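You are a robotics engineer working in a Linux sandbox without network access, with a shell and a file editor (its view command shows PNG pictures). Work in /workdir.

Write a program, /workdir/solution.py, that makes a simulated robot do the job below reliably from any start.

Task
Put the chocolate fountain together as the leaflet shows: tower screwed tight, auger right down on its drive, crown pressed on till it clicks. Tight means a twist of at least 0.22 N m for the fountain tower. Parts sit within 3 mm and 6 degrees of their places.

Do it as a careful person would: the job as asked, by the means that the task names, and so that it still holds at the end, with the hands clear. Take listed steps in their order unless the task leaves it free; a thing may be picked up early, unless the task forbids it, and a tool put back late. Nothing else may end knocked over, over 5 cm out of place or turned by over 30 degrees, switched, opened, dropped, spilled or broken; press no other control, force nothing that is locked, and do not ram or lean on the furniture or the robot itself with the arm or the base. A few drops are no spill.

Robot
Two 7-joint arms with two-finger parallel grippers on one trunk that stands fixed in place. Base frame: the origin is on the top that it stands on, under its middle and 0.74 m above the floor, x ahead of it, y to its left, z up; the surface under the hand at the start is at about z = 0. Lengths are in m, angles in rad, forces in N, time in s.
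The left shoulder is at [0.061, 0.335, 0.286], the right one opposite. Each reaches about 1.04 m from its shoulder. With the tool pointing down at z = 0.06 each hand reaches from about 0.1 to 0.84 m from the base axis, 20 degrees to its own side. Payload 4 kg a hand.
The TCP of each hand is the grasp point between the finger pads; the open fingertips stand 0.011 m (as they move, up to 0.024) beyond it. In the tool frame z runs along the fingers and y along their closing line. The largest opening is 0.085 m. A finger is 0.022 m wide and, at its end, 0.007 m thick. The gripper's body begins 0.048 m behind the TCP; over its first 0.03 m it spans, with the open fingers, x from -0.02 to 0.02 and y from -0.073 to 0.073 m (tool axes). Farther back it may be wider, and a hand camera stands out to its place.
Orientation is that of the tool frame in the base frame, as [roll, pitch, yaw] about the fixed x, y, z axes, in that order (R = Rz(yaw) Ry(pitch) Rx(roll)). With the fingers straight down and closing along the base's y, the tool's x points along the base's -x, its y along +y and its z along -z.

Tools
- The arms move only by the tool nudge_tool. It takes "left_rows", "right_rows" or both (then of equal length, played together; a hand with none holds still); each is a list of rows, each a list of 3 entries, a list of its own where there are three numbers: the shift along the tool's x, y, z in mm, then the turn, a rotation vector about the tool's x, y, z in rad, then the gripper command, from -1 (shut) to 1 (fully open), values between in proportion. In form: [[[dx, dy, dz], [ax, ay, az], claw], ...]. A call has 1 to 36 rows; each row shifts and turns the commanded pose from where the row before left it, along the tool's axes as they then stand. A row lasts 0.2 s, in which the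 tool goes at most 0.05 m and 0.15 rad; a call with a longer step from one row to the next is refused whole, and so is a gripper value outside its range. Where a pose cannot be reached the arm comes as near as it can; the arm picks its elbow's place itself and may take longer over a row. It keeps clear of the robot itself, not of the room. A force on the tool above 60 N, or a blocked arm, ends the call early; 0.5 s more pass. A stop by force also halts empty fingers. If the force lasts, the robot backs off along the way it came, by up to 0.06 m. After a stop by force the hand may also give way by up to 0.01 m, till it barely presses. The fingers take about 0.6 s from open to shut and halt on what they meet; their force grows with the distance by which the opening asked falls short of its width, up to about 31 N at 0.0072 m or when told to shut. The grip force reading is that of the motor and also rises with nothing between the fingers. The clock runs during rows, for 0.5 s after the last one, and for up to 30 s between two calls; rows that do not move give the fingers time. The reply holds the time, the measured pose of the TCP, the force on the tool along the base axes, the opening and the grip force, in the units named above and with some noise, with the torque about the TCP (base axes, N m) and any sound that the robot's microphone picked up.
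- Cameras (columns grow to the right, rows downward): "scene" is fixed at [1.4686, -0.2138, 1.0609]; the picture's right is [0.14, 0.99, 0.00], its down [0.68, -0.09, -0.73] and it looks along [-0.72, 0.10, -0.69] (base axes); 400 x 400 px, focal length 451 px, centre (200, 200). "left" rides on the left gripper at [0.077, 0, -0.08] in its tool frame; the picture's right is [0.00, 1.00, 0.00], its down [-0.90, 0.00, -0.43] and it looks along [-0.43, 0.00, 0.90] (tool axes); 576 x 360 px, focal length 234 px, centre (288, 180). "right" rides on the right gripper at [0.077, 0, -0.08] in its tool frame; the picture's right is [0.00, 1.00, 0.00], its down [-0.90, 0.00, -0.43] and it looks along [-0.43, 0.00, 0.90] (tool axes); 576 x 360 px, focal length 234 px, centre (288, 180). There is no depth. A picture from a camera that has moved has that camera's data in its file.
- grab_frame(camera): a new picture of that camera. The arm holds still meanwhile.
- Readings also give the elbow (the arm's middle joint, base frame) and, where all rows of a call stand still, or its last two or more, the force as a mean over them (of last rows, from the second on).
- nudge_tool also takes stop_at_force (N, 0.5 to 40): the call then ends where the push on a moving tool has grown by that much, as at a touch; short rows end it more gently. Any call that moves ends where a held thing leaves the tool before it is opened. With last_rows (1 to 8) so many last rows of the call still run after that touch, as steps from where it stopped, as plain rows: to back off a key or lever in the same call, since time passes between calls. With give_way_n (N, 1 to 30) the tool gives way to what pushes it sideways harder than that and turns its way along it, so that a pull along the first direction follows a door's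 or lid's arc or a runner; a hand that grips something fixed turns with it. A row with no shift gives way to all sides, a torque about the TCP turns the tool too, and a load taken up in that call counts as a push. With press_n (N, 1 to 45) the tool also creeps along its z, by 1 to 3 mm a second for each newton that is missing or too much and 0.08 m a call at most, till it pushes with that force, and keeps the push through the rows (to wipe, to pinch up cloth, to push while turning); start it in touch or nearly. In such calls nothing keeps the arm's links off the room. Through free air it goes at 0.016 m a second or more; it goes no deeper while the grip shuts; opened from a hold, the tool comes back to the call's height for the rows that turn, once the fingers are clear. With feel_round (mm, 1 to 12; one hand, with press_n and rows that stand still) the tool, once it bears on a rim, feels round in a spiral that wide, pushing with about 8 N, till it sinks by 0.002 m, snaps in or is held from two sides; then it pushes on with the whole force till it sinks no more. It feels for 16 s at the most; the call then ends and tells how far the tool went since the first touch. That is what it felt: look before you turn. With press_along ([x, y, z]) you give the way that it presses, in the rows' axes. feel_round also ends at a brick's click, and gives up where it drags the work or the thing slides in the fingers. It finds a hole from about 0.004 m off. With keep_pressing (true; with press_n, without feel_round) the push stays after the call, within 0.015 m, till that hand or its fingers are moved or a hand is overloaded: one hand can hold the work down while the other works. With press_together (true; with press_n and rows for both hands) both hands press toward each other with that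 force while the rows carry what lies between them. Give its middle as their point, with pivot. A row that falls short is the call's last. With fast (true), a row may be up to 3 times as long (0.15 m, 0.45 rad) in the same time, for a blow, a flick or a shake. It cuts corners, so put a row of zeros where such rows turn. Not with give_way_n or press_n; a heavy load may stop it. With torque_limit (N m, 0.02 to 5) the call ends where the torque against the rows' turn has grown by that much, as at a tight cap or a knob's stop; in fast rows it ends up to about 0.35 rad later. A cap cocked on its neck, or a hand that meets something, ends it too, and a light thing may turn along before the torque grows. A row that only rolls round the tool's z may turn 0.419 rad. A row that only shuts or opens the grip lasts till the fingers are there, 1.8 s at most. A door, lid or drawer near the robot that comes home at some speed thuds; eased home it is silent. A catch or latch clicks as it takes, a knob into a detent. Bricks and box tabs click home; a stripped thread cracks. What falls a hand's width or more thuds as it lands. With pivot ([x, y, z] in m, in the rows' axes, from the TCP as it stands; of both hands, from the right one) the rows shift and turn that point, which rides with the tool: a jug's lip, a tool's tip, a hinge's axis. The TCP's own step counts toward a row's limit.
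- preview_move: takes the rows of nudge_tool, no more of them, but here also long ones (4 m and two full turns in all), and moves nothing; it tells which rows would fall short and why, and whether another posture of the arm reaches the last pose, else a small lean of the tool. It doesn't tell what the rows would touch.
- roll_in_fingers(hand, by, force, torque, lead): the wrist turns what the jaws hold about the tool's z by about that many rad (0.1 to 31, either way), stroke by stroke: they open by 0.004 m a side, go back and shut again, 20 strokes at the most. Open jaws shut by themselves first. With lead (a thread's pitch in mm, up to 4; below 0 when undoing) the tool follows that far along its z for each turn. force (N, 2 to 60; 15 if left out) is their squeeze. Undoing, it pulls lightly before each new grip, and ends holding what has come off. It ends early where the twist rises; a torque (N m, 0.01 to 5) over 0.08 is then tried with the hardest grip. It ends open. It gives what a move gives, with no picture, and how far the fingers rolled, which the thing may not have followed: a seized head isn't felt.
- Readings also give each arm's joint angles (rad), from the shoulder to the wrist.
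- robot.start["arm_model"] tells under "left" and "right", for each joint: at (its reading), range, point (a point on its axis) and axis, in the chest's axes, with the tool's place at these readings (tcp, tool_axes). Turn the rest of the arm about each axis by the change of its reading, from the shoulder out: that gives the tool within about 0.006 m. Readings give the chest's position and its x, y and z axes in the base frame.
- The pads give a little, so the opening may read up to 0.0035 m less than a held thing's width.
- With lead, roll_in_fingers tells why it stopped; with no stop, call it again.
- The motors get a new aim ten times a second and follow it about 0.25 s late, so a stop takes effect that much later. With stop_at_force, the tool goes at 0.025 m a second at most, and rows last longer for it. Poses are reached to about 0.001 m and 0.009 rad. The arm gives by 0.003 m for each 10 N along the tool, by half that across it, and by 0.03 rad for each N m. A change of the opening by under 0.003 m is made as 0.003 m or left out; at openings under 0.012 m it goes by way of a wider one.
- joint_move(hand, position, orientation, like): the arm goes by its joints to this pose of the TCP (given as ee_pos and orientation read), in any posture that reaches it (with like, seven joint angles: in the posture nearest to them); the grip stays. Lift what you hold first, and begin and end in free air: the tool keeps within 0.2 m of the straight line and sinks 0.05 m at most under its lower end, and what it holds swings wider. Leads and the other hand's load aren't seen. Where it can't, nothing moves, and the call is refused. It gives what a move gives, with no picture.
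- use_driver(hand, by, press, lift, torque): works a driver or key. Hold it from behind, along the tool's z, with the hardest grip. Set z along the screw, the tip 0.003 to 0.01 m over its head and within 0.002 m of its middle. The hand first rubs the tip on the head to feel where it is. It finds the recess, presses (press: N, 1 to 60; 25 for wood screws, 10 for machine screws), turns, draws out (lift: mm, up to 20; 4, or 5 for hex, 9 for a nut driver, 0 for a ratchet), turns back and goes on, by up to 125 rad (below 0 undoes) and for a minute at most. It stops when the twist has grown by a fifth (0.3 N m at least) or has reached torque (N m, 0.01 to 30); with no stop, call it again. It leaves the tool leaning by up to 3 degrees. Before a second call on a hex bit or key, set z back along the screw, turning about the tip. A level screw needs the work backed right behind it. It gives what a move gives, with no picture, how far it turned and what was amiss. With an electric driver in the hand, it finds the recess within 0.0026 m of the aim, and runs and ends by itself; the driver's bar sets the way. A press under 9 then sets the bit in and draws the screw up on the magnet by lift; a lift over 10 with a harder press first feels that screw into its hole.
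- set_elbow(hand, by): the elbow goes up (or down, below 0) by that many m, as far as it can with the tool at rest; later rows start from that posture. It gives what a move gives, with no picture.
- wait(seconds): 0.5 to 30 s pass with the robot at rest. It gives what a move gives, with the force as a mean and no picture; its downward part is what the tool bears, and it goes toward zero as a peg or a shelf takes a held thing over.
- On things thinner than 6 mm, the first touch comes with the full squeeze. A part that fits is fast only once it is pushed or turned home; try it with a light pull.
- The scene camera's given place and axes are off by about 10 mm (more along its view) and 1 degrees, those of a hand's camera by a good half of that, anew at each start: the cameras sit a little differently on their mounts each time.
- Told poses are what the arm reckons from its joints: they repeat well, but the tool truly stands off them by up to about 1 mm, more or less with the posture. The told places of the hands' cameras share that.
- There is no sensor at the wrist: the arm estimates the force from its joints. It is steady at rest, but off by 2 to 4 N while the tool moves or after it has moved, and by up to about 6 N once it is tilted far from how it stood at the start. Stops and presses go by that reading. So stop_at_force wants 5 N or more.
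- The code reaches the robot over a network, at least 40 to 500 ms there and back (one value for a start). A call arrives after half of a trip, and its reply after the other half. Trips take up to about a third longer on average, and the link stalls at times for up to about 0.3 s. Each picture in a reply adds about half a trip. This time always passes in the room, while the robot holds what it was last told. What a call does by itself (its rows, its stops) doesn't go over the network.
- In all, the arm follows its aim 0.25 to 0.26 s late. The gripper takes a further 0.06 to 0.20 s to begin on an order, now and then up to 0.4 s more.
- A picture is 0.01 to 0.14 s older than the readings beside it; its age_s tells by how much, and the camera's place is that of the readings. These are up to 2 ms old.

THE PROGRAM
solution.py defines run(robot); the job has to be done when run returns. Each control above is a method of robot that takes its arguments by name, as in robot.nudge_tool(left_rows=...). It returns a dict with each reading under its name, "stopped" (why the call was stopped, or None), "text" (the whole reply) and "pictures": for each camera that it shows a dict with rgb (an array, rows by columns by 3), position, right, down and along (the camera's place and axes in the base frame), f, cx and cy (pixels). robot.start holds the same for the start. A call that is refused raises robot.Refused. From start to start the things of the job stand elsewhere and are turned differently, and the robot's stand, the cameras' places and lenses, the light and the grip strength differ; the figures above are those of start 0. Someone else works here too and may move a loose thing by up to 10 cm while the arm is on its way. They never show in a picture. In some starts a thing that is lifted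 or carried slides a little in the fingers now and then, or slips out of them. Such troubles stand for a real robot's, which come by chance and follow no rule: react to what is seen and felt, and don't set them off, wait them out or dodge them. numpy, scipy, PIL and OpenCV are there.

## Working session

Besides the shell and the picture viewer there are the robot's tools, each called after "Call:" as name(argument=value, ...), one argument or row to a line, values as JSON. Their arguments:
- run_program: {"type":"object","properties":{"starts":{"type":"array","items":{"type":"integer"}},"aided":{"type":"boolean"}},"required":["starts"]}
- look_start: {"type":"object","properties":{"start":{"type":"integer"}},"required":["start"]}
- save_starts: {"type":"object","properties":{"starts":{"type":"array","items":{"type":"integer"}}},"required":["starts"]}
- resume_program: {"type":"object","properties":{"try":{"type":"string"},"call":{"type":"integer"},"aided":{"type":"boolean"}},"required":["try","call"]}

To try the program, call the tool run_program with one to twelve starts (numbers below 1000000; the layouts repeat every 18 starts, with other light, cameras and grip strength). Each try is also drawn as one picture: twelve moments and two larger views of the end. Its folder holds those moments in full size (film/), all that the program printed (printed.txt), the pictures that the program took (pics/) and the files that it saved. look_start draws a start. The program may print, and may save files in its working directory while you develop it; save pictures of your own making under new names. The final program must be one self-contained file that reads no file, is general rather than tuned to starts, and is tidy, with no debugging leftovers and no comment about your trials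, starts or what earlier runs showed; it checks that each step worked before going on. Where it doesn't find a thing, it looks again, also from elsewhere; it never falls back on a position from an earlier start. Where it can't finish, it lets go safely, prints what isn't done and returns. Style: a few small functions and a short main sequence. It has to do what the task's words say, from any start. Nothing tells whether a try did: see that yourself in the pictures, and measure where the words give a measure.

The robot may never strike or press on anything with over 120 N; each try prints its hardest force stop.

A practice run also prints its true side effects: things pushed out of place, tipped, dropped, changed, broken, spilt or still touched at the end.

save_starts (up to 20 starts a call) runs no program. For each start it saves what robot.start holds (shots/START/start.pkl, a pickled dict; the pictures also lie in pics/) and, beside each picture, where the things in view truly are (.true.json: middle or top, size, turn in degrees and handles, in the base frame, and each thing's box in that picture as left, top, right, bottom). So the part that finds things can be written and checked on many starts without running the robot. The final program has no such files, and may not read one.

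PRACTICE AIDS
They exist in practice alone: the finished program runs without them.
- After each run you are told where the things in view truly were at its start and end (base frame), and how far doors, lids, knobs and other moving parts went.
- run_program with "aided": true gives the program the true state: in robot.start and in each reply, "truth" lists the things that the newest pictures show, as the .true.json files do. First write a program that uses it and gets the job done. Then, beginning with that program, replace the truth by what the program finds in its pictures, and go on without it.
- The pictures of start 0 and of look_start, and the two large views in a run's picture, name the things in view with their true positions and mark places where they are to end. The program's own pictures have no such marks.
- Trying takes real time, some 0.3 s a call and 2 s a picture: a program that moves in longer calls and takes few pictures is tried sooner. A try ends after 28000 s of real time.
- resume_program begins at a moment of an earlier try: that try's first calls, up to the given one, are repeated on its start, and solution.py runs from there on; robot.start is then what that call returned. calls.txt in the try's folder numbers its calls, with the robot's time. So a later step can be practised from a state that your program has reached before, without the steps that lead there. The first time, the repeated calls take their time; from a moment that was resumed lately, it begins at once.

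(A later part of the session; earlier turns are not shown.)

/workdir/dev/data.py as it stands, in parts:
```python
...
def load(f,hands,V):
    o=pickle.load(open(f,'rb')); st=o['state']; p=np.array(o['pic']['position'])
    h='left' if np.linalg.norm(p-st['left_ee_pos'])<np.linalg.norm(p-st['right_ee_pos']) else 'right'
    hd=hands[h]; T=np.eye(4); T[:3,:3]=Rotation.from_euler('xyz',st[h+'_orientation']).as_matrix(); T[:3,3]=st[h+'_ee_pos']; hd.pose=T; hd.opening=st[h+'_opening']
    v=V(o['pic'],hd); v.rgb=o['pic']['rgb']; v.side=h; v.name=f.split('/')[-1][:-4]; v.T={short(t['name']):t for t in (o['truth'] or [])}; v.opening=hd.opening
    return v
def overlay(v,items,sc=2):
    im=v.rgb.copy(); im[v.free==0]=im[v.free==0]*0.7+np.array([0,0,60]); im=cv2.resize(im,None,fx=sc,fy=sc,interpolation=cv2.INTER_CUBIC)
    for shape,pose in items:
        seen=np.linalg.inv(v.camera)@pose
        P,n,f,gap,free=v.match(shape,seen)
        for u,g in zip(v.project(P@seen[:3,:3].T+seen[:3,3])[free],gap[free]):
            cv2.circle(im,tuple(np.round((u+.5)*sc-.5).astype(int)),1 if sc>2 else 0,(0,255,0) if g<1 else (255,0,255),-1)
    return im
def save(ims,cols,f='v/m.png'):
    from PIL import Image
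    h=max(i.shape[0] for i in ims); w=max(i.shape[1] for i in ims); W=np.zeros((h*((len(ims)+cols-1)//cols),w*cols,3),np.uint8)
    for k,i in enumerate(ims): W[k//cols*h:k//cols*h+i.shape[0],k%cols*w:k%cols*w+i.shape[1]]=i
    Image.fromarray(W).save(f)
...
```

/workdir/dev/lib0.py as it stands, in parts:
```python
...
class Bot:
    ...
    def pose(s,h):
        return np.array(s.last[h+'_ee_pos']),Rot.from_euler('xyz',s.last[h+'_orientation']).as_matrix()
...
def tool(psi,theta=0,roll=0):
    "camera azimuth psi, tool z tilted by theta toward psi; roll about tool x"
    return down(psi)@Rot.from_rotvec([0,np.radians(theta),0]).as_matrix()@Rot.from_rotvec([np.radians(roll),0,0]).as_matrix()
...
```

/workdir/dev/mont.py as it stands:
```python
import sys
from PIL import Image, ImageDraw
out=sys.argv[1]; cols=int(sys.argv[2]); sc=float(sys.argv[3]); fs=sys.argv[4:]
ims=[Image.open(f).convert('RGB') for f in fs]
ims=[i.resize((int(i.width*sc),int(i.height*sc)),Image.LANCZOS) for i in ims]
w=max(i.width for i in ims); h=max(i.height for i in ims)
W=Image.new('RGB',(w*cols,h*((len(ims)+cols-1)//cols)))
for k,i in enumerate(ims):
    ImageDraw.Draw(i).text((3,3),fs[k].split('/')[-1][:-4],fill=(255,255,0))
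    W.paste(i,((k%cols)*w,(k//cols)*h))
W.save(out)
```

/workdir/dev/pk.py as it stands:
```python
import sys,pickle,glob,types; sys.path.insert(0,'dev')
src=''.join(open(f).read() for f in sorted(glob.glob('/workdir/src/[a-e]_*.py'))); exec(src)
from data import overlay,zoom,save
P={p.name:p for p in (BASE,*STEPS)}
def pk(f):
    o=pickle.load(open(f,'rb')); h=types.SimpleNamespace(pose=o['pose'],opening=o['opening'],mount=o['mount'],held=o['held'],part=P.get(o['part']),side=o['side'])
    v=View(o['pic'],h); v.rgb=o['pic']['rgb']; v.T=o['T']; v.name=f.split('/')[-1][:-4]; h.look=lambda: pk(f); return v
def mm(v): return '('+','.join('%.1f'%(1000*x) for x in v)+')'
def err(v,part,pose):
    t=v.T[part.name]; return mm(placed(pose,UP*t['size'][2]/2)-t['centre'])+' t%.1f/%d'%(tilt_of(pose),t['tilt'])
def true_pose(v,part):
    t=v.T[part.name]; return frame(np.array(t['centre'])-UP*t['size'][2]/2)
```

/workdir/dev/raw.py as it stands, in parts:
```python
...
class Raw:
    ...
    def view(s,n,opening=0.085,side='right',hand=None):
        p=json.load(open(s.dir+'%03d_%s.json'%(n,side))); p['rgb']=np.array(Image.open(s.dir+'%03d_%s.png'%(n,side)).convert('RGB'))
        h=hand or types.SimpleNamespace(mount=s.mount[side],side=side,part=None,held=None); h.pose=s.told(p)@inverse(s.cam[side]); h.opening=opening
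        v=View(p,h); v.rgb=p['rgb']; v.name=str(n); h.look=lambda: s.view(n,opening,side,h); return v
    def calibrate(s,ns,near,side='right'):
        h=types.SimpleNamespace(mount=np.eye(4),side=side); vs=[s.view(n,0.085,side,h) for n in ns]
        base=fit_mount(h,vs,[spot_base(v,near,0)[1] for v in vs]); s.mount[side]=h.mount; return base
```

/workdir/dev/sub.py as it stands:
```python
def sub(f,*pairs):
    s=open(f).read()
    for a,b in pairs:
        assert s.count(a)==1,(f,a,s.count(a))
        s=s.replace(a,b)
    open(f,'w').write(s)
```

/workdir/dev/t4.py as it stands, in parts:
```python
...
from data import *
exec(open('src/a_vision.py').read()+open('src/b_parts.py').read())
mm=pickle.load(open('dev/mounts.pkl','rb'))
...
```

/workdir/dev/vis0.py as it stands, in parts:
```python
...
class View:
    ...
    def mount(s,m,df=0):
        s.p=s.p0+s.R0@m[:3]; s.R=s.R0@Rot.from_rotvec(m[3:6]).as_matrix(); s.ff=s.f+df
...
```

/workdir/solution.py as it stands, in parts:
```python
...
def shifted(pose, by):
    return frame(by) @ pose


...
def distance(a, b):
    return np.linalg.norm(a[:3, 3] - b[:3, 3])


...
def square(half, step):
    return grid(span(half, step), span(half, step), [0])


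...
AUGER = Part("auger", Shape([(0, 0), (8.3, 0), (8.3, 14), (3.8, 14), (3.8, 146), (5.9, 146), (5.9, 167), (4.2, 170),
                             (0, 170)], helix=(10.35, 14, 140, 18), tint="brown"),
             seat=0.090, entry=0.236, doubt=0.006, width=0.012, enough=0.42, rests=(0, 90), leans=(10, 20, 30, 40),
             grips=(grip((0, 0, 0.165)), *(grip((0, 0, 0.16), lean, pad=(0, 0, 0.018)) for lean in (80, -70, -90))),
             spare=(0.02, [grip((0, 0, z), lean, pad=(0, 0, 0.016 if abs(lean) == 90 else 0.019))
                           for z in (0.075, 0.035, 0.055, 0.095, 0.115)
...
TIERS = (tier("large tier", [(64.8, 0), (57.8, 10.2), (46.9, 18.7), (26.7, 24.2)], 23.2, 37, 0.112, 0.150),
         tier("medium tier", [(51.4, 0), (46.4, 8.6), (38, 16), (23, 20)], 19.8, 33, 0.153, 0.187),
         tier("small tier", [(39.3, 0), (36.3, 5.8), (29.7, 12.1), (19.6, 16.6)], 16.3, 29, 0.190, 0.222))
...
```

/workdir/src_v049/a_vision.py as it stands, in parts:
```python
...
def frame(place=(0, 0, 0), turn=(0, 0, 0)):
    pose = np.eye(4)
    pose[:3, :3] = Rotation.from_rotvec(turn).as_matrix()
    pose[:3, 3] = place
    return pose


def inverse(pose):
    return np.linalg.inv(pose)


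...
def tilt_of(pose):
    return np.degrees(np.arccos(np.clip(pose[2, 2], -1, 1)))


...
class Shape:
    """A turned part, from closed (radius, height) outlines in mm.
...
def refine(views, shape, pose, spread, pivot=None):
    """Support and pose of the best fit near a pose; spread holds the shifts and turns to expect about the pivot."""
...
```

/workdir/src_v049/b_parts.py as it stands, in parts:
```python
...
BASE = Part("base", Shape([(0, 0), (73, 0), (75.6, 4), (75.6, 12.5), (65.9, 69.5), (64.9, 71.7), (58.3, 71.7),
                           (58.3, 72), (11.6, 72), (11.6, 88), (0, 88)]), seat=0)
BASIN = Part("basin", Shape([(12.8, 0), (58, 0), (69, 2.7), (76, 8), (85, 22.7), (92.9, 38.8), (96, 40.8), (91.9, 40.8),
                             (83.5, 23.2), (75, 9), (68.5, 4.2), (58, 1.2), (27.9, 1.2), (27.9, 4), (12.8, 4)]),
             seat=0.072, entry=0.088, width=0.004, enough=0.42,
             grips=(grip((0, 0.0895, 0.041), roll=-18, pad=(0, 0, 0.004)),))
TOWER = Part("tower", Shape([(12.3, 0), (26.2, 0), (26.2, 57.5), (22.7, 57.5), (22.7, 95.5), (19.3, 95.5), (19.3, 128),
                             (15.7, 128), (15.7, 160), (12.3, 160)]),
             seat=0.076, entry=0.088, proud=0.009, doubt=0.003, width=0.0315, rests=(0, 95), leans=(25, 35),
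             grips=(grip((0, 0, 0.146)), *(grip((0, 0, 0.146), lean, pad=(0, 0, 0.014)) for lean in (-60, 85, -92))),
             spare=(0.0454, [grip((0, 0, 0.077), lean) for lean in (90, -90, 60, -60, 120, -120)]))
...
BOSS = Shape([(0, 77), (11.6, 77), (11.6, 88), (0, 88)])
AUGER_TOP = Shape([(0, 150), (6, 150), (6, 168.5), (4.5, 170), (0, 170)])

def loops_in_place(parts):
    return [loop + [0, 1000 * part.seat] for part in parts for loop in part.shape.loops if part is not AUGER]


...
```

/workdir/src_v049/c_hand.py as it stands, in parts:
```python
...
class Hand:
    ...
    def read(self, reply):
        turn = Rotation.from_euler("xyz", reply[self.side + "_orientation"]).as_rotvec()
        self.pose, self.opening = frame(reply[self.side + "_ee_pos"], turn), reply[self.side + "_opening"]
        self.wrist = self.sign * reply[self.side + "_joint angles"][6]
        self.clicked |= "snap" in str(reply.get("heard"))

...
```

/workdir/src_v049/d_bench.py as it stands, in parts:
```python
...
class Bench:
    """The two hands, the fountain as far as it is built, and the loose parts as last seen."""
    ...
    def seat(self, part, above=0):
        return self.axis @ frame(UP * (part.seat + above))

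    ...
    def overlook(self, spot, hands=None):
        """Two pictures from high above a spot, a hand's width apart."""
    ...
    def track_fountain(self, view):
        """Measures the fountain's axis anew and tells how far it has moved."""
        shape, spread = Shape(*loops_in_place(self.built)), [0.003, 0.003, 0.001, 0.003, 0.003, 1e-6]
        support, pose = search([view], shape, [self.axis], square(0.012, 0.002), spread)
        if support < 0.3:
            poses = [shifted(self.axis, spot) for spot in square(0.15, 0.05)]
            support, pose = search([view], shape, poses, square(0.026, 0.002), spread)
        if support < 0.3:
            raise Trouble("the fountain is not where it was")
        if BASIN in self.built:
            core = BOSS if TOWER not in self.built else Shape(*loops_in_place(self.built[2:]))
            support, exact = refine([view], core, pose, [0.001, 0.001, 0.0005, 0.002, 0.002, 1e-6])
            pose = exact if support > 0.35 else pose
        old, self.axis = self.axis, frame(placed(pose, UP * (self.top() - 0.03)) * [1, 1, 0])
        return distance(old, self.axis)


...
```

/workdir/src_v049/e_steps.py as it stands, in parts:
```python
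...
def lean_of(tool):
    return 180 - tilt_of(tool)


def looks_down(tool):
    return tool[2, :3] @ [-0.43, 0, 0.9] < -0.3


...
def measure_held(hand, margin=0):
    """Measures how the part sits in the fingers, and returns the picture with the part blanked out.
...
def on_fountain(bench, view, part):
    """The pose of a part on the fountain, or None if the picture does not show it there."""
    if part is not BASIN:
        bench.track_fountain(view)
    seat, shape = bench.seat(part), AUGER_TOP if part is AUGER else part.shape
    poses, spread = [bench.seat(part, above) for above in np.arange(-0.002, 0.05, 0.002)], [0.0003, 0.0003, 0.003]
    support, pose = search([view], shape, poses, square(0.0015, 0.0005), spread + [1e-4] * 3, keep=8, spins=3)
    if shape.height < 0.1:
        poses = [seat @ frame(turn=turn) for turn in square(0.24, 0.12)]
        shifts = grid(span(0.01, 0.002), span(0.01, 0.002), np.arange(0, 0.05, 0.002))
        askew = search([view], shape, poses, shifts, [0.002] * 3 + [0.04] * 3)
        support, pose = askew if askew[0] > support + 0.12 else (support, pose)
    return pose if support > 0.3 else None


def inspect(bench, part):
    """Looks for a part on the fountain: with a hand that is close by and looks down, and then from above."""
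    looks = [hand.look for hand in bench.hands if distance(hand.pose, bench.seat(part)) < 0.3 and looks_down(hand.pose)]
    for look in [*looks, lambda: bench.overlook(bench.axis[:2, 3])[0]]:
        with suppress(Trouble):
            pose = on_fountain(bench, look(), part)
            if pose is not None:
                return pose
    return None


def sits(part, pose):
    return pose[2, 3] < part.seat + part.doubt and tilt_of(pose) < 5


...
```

View /workdir/runs/049_start3064/film.png

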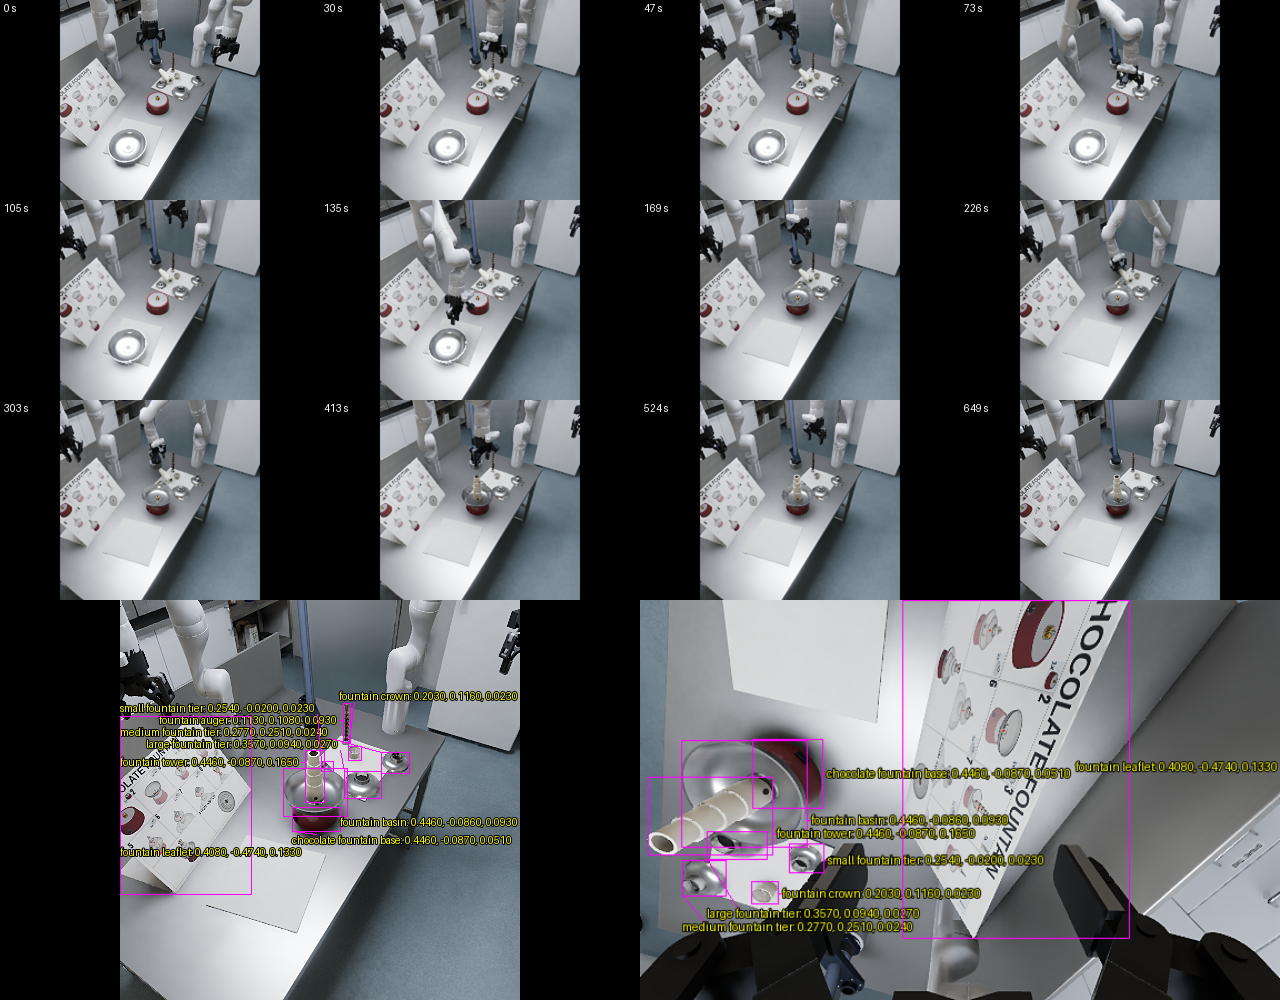

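Call:
save_starts(
  starts=[3064,3071],
)

```text
shots/3064: start.pkl, pics/000_scene.true.json, pics/000_right.true.json, pics/000_left.true.json
shots/3071: start.pkl, pics/000_scene.true.json, pics/000_right.true.json, pics/000_left.true.json
```

```bash
cd /workdir; d=runs/049_start3064/pics; python dev/mont.py /tmp/m1.png 3 0.9 $d/147_left.png $d/182_left.png $d/185_left.png $d/197_right.png $d/199_right.png $d/203_right.png; cat > /tmp/a.py <<'E'
exec(open('/workdir/dev/raw.py').read())
r=Raw('049_start3064')
for side,ns in (('left',[18,21,25,29,33]),('right',[47,50,54,58,61,65])):
    base=r.calibrate(ns,[0.446,-0.087],side); print(side,mm(base[:3,3]),mm(r.mount[side][:3,3]))
pickle.dump(r.mount,open('/tmp/m3064.pk','wb'))
st=pickle.load(open('shots/3064/start.pkl','rb'))
_s=search
def search(*a,**k):
    x=_s(*a,**k); print('   search %.2f'%x[0],mm(x[1][:3,3])); return x
_r=refine
ims=[]
for n in (147,182,185):
    b=Bench(types.SimpleNamespace(start=st)); b.axis=frame([0.446,-0.087,0]); b.built=[BASE,BASIN]
    v=r.view(n,0.0315,'left'); h=v.hand; h.part=TOWER; h.width=TOWER.width
    best=max(TOWER.grips,key=lambda g:(v.tool@inverse(g))[2,2]); h.held=inverse(best); print(n,'grip',[g is best for g in TOWER.grips],mm(v.tool[:3,3]),'lean',lean_of(v.tool))
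    try:
        v=measure_held(h); print('held',mm((h.pose@h.held)[:3,3]),tilt_of(h.pose@h.held))
        print('moved',b.track_fountain(v),mm(b.axis[:3,3]))
    except Trouble as e: print(e)
    ims.append(overlay(v,[(Shape(*loops_in_place(b.built)),frame([0.446,-0.087,0]))],1))
for n in (199,197):
    b.axis=frame([0.446,-0.087,0]); v=r.view(n)
    try: p=on_fountain(b,v,TOWER); print(n,None if p is None else mm(p[:3,3]),mm(b.axis[:3,3]))
    except Trouble as e: print(n,e)
save(ims,3,'/tmp/m.png')
E
OMP_NUM_THREADS=1 python /tmp/a.py
```

```text
left (445.6,-88.4,0.0) (-6.8,-1.0,7.3)
right (446.4,-86.4,0.0) (-1.8,3.7,-1.3)
147 grip [True, False, False, False] (394.3,-26.5,194.4) lean 15.31842172336556
   search 0.09 (388.0,13.4,42.4)
   search 0.09 (360.8,7.9,34.7)
the tower does not sit right in the fingers
182 grip [True, False, False, False] (393.2,-28.0,195.7) lean 15.324768336652738
   search 0.12 (396.2,14.7,43.5)
   search 0.12 (364.9,9.8,32.0)
the tower does not sit right in the fingers
185 grip [False, False, False, True] (454.8,-75.5,278.7) lean 93.23742759587228
   search 0.42 (445.9,-88.6,132.9)
   search 0.49 (445.8,-88.7,132.0)
held (445.8,-88.7,132.0) 0.5016772657569829
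   search 0.00 (434.0,-99.0,0.0)
   search 0.01 (560.0,23.1,0.0)
the fountain is not where it was
   search 0.38 (446.0,-86.2,-1.5)
   search 0.58 (446.0,-86.4,83.6)
199 (446.0,-86.4,83.6) (445.9,-86.2,0.0)
   search 0.38 (446.4,-86.8,-0.4)
   search 0.55 (445.9,-86.2,83.5)
197 (445.9,-86.2,83.5) (446.5,-86.8,0.0)
```

View /tmp/m1.png

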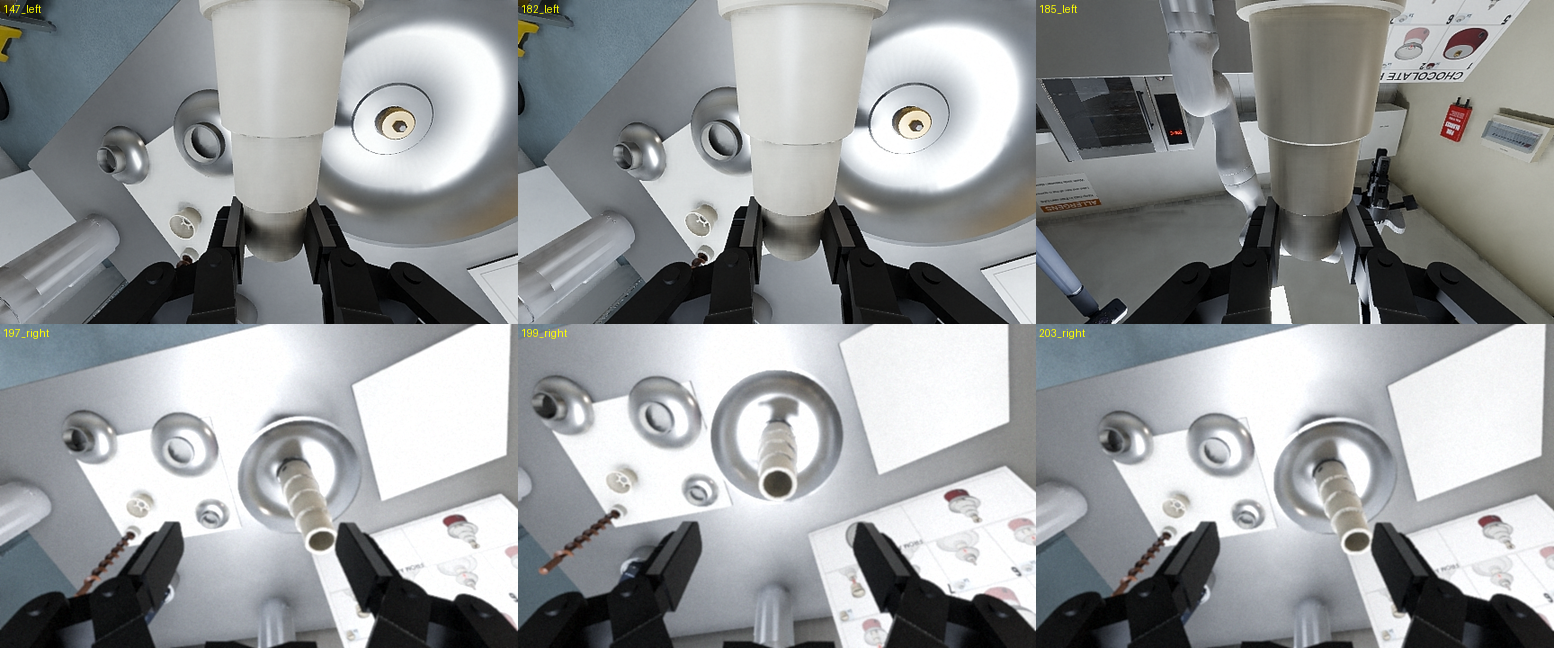

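View /tmp/m.png

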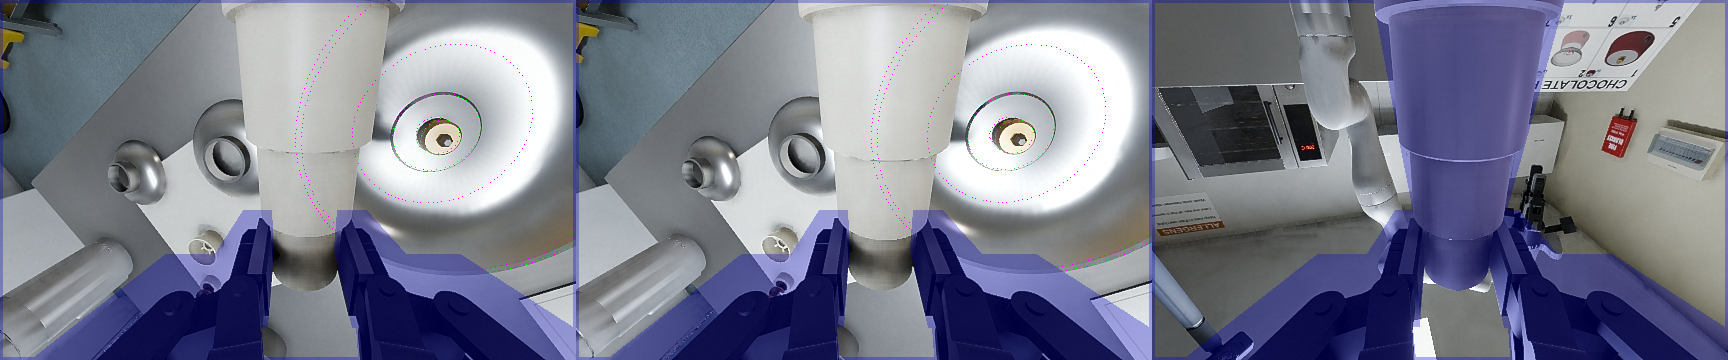

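```bash
cd /workdir; cat > /tmp/a.py <<'E'
exec(open('/workdir/dev/raw.py').read())
r=Raw('049_start3064'); r.mount=pickle.load(open('/tmp/m3064.pk','rb'))
st=pickle.load(open('shots/3064/start.pkl','rb'))
_s=search; L=[]
def search(*a,**k):
    x=_s(*a,**k); L.append('%.2f%s'%(x[0],mm(x[1][:3,3]))); return x
rng=np.random.default_rng(0)
b=Bench(types.SimpleNamespace(start=st)); b.built=[BASE,BASIN]
v=r.view(199)
for k in range(10):
    b.axis=frame([0.446,-0.087,0]+np.r_[rng.uniform(-.002,.002,2),0]); L.clear()
    try: p=on_fountain(b,v,TOWER); print(None if p is None else mm(p[:3,3]),L)
    except Trouble as e: print(e,L)
ims=[overlay(v,[(Shape(*loops_in_place(b.built)),frame([0.446,-0.087,0]))],2)[50:450,200:800]]
for n in (147,182):
    v=r.view(n,0.0315,'left'); h=v.hand; h.part=TOWER; h.width=TOWER.width; h.held=inverse(TOWER.grips[3]); v=measure_held(h)
    for k in range(4):
        b.axis=frame([0.446,-0.087,0]+np.r_[rng.uniform(-.002,.002,2),0]); L.clear()
        try: print(n,b.track_fountain(v),mm(b.axis[:3,3]),L)
        except Trouble as e: print(n,e,L)
    core=BOSS; print('core',refine([v],core,frame([0.446,-0.087,0]),[0.001, 0.001, 0.0005, 0.002, 0.002, 1e-6])[0])
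ims.append(overlay(v,[(Shape(*loops_in_place(b.built)),frame([0.4456,-0.088,0]))],2)[:,500:])
save(ims,2,'/tmp/m.png')
E
OMP_NUM_THREADS=1 python /tmp/a.py
```

```text
the fountain is not where it was ['0.25(446.7,-88.5,-3.5)', '0.25(446.7,-88.5,-3.5)']
(446.0,-86.4,83.7) ['0.38(446.0,-86.2,-1.5)', '0.58(446.0,-86.4,83.7)']
(446.0,-86.4,83.6) ['0.38(445.9,-86.2,-1.5)', '0.58(446.0,-86.4,83.6)']
(446.0,-86.4,83.7) ['0.38(446.0,-86.2,-1.5)', '0.58(446.0,-86.4,83.7)']
(446.0,-86.4,83.7) ['0.38(446.0,-86.2,-1.5)', '0.58(446.0,-86.4,83.7)']
(446.0,-86.4,83.7) ['0.38(446.0,-86.2,-1.5)', '0.57(446.0,-86.4,83.7)']
(446.0,-86.4,83.6) ['0.38(446.0,-86.2,-1.5)', '0.58(446.0,-86.4,83.6)']
(446.0,-86.4,83.7) ['0.38(446.0,-86.2,-1.5)', '0.58(446.0,-86.4,83.7)']
(446.0,-86.4,83.6) ['0.38(446.0,-86.2,-1.5)', '0.58(446.0,-86.4,83.6)']
(445.8,-86.8,82.5) ['0.38(446.0,-86.2,-1.5)', '0.57(445.8,-86.8,82.5)']
147 the fountain is not where it was ['0.29(445.3,-87.7,-0.1)', '0.29(445.3,-87.7,-0.1)']
147 the fountain is not where it was ['0.29(445.3,-87.7,-0.1)', '0.29(445.3,-87.7,-0.1)']
147 the fountain is not where it was ['0.29(445.3,-87.8,-0.1)', '0.29(445.3,-87.8,-0.1)']
147 the fountain is not where it was ['0.29(445.3,-87.7,-0.1)', '0.29(445.3,-87.7,-0.1)']
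core 0.6617264316672602
182 0.0009672671252592108 (446.2,-87.2,0.0) ['0.30(445.4,-87.7,-0.0)']
182 the fountain is not where it was ['0.30(445.4,-87.6,-0.0)', '0.30(445.4,-87.6,-0.0)']
182 0.0018893582578392069 (446.1,-87.1,0.0) ['0.30(445.4,-87.7,-0.0)']
182 0.000612571143906771 (446.1,-87.1,0.0) ['0.30(445.4,-87.6,-0.0)']
core 0.6817059053625034
```

View /tmp/m.png

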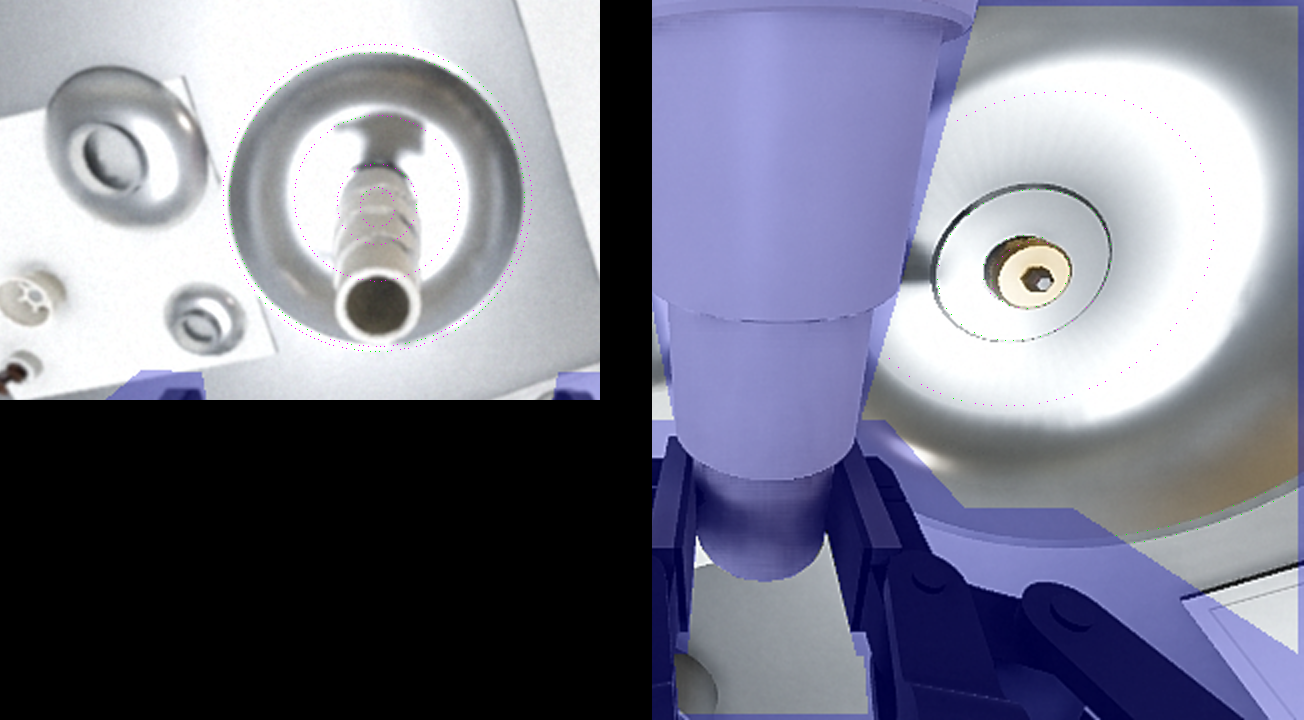

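```bash
cd /workdir; sed -n '205,262p' runs/049_start3071/calls.txt | awk '{printf "%s:%s:%s ", $1,$2,substr($4,1,1)}'; d=runs/049_start3071/pics; python dev/mont.py /tmp/m1.png 3 0.8 $d/252_left.png $d/259_left.png $d/274_left.png $d/276_left.png $d/289_left.png $d/295_left.png
```

```text
205:395.9:n 206:397.1:n 207:397.3:p 208:401.3:n 209:401.3:g 210:404.9:n 211:404.9:g 212:406.2:n 213:410.2:n 214:412.9:n 215:414.0:n 216:415.0:n 217:415.1:g 218:416.3:p 219:417.3:n 220:419.7:n 221:427.4:n 222:430.2:n 223:430.3:g 224:433.3:n 225:434.8:n 226:435.8:n 227:436.0:p 228:437.6:n 229:439.7:n 230:445.2:n 231:446.9:n 232:449.4:n 233:455.9:j 234:456.0:p 235:460.2:n 236:461.5:n 237:461.6:g 238:463.0:n 239:463.1:g 240:468.0:p 241:469.4:n 242:470.2:n 243:470.3:g 244:471.7:n 245:471.8:g 246:474.1:p 247:475.3:n 248:479.1:n 249:486.9:n 250:489.7:n 251:489.8:g 252:492.8:n 253:494.4:n 254:495.6:n 255:495.8:p 256:498.6:n 257:498.7:g 258:501.8:n 259:501.9:g 260:503.0:n 261:505.6:n 262:508.2:n 
```

View /tmp/m1.png

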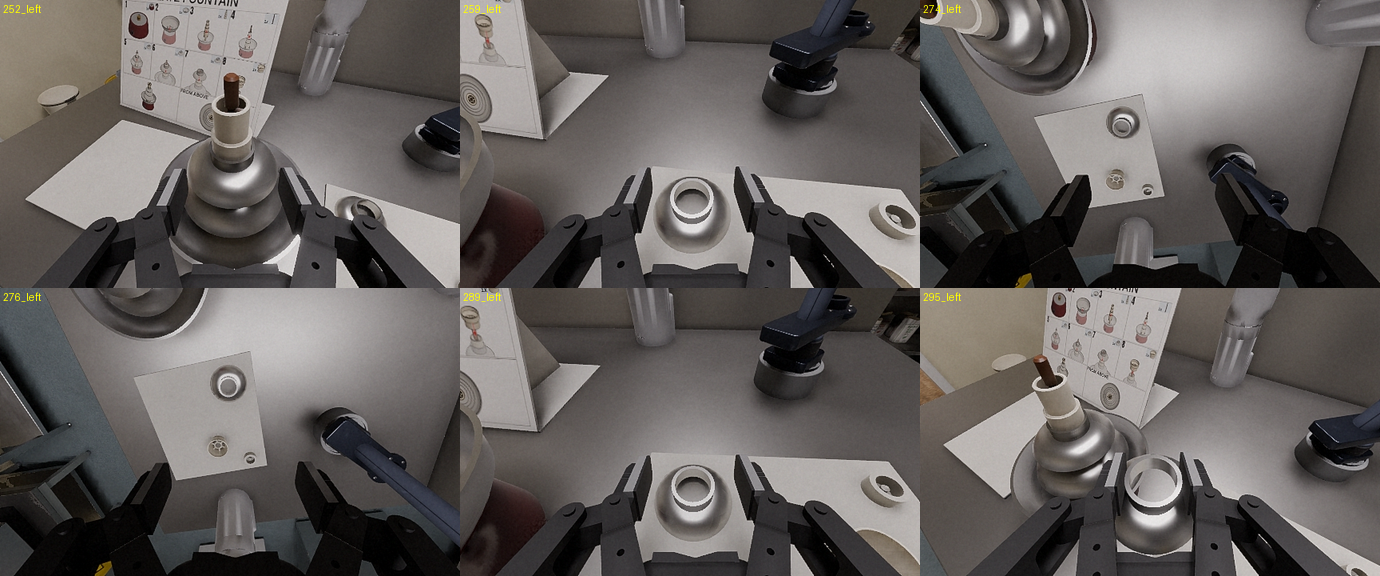

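```bash
cd /workdir; cat > /tmp/e.py <<'E'
exec(open('dev/sub.py').read())
sub('src/d_bench.py',
('''            poses = [shifted(self.axis, spot) for spot in square(0.15, 0.05)]
            support, pose = search([view], shape, poses, square(0.026, 0.002), spread)
        if support < 0.3:
''','''            poses = [shifted(self.axis, spot) for spot in square(0.15, 0.05)]
            fits = [search([view], shape, poses, square(0.026, 0.002), spread),
                    *(refine([view], shape, shifted(self.axis, aside), spread) for aside in square(0.003, 0.003))]
            support, pose = max(fits, key=lambda hit: hit[0])
        if support < (0.2 if distance(pose, self.axis) < 0.006 else 0.3):       # glare can hide most of its edges
'''))
sub('src/e_steps.py',
('''def inspect(bench, part):
    """Looks for a part on the fountain: with a hand that is close by and looks down, and then from above."""
    looks = [hand.look for hand in bench.hands if distance(hand.pose, bench.seat(part)) < 0.3 and looks_down(hand.pose)]
    for look in [*looks, lambda: bench.overlook(bench.axis[:2, 3])[0]]:
        with suppress(Trouble):
            pose = on_fountain(bench, look(), part)
''','''def views_of_seat(bench, part):
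    """Pictures of a part's seat, taken as they are needed: by a hand that is close by, and then from above."""
    for hand in bench.hands:
        if distance(hand.pose, bench.seat(part)) < 0.3 and looks_down(hand.pose):
            yield hand.look()
    with suppress(Trouble):
        yield from bench.overlook(bench.axis[:2, 3])


def inspect(bench, part):
    """The pose of a part on the fountain, or None if no picture shows it there."""
    for view in views_of_seat(bench, part):
        with suppress(Trouble):
            pose = on_fountain(bench, view, part)
'''))
E
python /tmp/e.py; OMP_NUM_THREADS=1 python /tmp/a.py | cut -c1-150; sh dev/build.sh final; awk 'length>120' solution.py; cat > /tmp/b.py <<'E'
exec(open('/workdir/dev/raw.py').read())
r=Raw('043_start3052'); r.mount=pickle.load(open('/tmp/m3052.pk','rb'))
st=pickle.load(open('shots/3053/start.pkl','rb'))
b=Bench(types.SimpleNamespace(start=st))
_s=search; L=[]
def search(*a,**k):
    x=_s(*a,**k); L.append('%.2f'%x[0]); return x
# parts that are NOT on the fountain must not be seen there
b.built=[BASE,BASIN,TOWER,AUGER]
for n in (310,312,327,329):
    b.axis=frame([0.4555,-0.038,0]); L.clear(); p=on_fountain(b,r.view(n),TIERS[0]); print(n,None if p is None else (mm(p[:3,3]),round(tilt_of(p)),sits(TIERS[0],p)),L)
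r=Raw('043_start3057'); r.mount=pickle.load(open('/tmp/m3057.pk','rb')); b.built=[BASE,BASIN,TOWER]
for n in (239,241):
    b.axis=frame([0.487,-0.0665,0]); L.clear(); p=on_fountain(b,r.view(n),AUGER); print(n,None if p is None else (mm(p[:3,3]),round(tilt_of(p)),sits(AUGER,p)),L)
E
OMP_NUM_THREADS=1 python /tmp/b.py
```

```text
(446.3,-86.3,84.4) ['0.25(446.7,-88.5,-3.5)', '0.25(446.7,-88.5,-3.5)', '0.57(446.3,-86.3,84.4)']
(446.0,-86.4,83.7) ['0.38(446.0,-86.2,-1.5)', '0.58(446.0,-86.4,83.7)']
(446.0,-86.4,83.6) ['0.38(445.9,-86.2,-1.5)', '0.58(446.0,-86.4,83.6)']
(446.0,-86.4,83.7) ['0.38(446.0,-86.2,-1.5)', '0.58(446.0,-86.4,83.7)']
(446.0,-86.4,83.7) ['0.38(446.0,-86.2,-1.5)', '0.58(446.0,-86.4,83.7)']
(446.0,-86.4,83.7) ['0.38(446.0,-86.2,-1.5)', '0.57(446.0,-86.4,83.7)']
(446.0,-86.4,83.6) ['0.38(446.0,-86.2,-1.5)', '0.58(446.0,-86.4,83.6)']
(446.0,-86.4,83.7) ['0.38(446.0,-86.2,-1.5)', '0.58(446.0,-86.4,83.7)']
(446.0,-86.4,83.6) ['0.38(446.0,-86.2,-1.5)', '0.58(446.0,-86.4,83.6)']
(445.8,-86.8,82.5) ['0.38(446.0,-86.2,-1.5)', '0.57(445.8,-86.8,82.5)']
147 0.0023700049746207463 (446.0,-87.1,0.0) ['0.29(445.3,-87.7,-0.1)', '0.29(445.3,-87.7,-0.1)']
147 0.000956371677614292 (446.0,-87.1,0.0) ['0.29(445.3,-87.7,-0.1)', '0.29(445.3,-87.7,-0.1)']
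147 0.0006479399743249388 (446.0,-87.0,0.0) ['0.29(445.3,-87.8,-0.1)', '0.29(445.3,-87.8,-0.1)']
147 0.00281381434499046 (446.0,-87.0,0.0) ['0.29(445.3,-87.7,-0.1)', '0.29(445.3,-87.7,-0.1)']
core 0.6617264316672602
182 0.0009672671252592108 (446.2,-87.2,0.0) ['0.30(445.4,-87.7,-0.0)']
182 0.000696474178892415 (446.1,-87.1,0.0) ['0.30(445.4,-87.6,-0.0)', '0.30(445.4,-87.6,-0.0)']
182 0.0018893582578392069 (446.1,-87.1,0.0) ['0.30(445.4,-87.7,-0.0)']
182 0.000612571143906771 (446.1,-87.1,0.0) ['0.30(445.4,-87.6,-0.0)']
core 0.6817059053625034
1297 solution.py
310 ('(465.6,-33.0,111.8)', 10, np.False_) ['0.58', '0.22', '0.35']
312 ('(454.5,-32.5,121.9)', 17, np.False_) ['0.64', '0.26', '0.40']
327 ('(465.1,-34.1,112.6)', 10, np.False_) ['0.56', '0.20', '0.34']
329 ('(460.1,-41.1,116.9)', 17, np.False_) ['0.63', '0.22', '0.38']
239 ('(485.4,-64.9,109.1)', 0, np.False_) ['0.57', '0.45']
241 None ['0.58', '0.23']
```

```bash
cd /workdir; cat > /tmp/b.py <<'E'
exec(open('/workdir/dev/raw.py').read())
import re,os
st=pickle.load(open('shots/3053/start.pkl','rb'))
b=Bench(types.SimpleNamespace(start=st))
plain=AUGER_TOP; brown=Shape([(0, 150), (6, 150), (6, 168.5), (4.5, 170), (0, 170)],tint='brown')
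def both(v,axis):
    global AUGER_TOP
    b.built=[BASE,BASIN,TOWER]; b.axis=frame([*axis[:2],0]); AUGER_TOP=plain
    p=on_fountain(b,v,AUGER)
    return 'None' if p is None else '%.2f/%.2f'%(v.support(plain,p),v.support(brown,p))
out=[]
for log in sorted(glob.glob('runs/0[1-4]*/log.txt')):
    last=None
    for line in open(log):
        m=re.search(r'look (p\d+)',line)
        if m: last=m.group(1)
        if 'on_fountain auger (' in line and os.path.exists(log[:-7]+last+'.pkl'):
            v=pk(log[:-7]+last+'.pkl')
            if 'base' in v.T:
                with suppress(Trouble): out.append(both(v,v.T['base']['centre']))
print(len(out),' '.join(out))
r=Raw('043_start3052'); r.mount=pickle.load(open('/tmp/m3052.pk','rb')); print('present',[both(r.view(n),[0.4555,-0.038]) for n in (310,312)])
r=Raw('043_start3057'); r.mount=pickle.load(open('/tmp/m3057.pk','rb')); print('absent',[both(r.view(n),[0.487,-0.0665]) for n in (239,241,245,252)])
E
time OMP_NUM_THREADS=1 python /tmp/b.py
```

```text
43 0.70/0.70 0.64/0.64 0.63/0.63 0.54/0.54 0.72/0.72 0.69/0.69 0.57/0.57 0.62/0.62 0.59/0.59 0.62/0.62 0.74/0.74 0.72/0.72 0.58/0.58 0.64/0.64 0.66/0.66 0.50/0.50 0.70/0.70 0.58/0.58 0.69/0.69 0.73/0.73 0.75/0.75 0.81/0.81 0.64/0.64 0.63/0.63 0.61/0.61 0.60/0.60 0.53/0.53 0.60/0.60 0.66/0.66 0.65/0.65 0.63/0.63 0.66/0.66 0.64/0.64 0.75/0.75 0.67/0.67 0.68/0.68 0.66/0.66 0.68/0.68 0.72/0.72 0.53/0.53 0.57/0.57 0.69/0.69 0.66/0.66
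present ['0.55/0.55', '0.55/0.55']
absent ['0.45/0.18', 'None', '0.37/0.25', 'None']
real	0m14.952s
user	0m14.937s
sys	0m0.132s
```

```bash
cd /workdir; python - <<'E'
exec(open('dev/sub.py').read())
sub('src/b_parts.py',('''(4.5, 170), (0, 170)])''','''(4.5, 170), (0, 170)], tint="brown")'''))
sub('src/e_steps.py',('''askew if askew[0] > support + 0.12 else''','''askew if askew[0] > max(support + 0.12, 0.9 * part.enough) else'''))
E
sh dev/build.sh final; awk 'length>120' solution.py; cp -r src src_v050; cp solution.py final_v050.py; diff final_v049.py solution.py
```

```text
1297 solution.py
427c427
< AUGER_TOP = Shape([(0, 150), (6, 150), (6, 168.5), (4.5, 170), (0, 170)])
---
> AUGER_TOP = Shape([(0, 150), (6, 150), (6, 168.5), (4.5, 170), (0, 170)], tint="brown")
800,801c800,803
<             support, pose = search([view], shape, poses, square(0.026, 0.002), spread)
<         if support < 0.3:
---
>             fits = [search([view], shape, poses, square(0.026, 0.002), spread),
>                     *(refine([view], shape, shifted(self.axis, aside), spread) for aside in square(0.003, 0.003))]
>             support, pose = max(fits, key=lambda hit: hit[0])
>         if support < (0.2 if distance(pose, self.axis) < 0.006 else 0.3):       # glare can hide most of its edges
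1137c1139
<         support, pose = askew if askew[0] > support + 0.12 else (support, pose)
---
>         support, pose = askew if askew[0] > max(support + 0.12, 0.9 * part.enough) else (support, pose)
1140a1143,1151
> def views_of_seat(bench, part):
>     """Pictures of a part's seat, taken as they are needed: by a hand that is close by, and then from above."""
>     for hand in bench.hands:
>         if distance(hand.pose, bench.seat(part)) < 0.3 and looks_down(hand.pose):
>             yield hand.look()
>     with suppress(Trouble):
>         yield from bench.overlook(bench.axis[:2, 3])
> 
> 
1142,1144c1153,1154
<     """Looks for a part on the fountain: with a hand that is close by and looks down, and then from above."""
<     looks = [hand.look for hand in bench.hands if distance(hand.pose, bench.seat(part)) < 0.3 and looks_down(hand.pose)]
<     for look in [*looks, lambda: bench.overlook(bench.axis[:2, 3])[0]]:
---
>     """The pose of a part on the fountain, or None if no picture shows it there."""
>     for view in views_of_seat(bench, part):
1146c1156
<             pose = on_fountain(bench, look(), part)
---
>             pose = on_fountain(bench, view, part)
```

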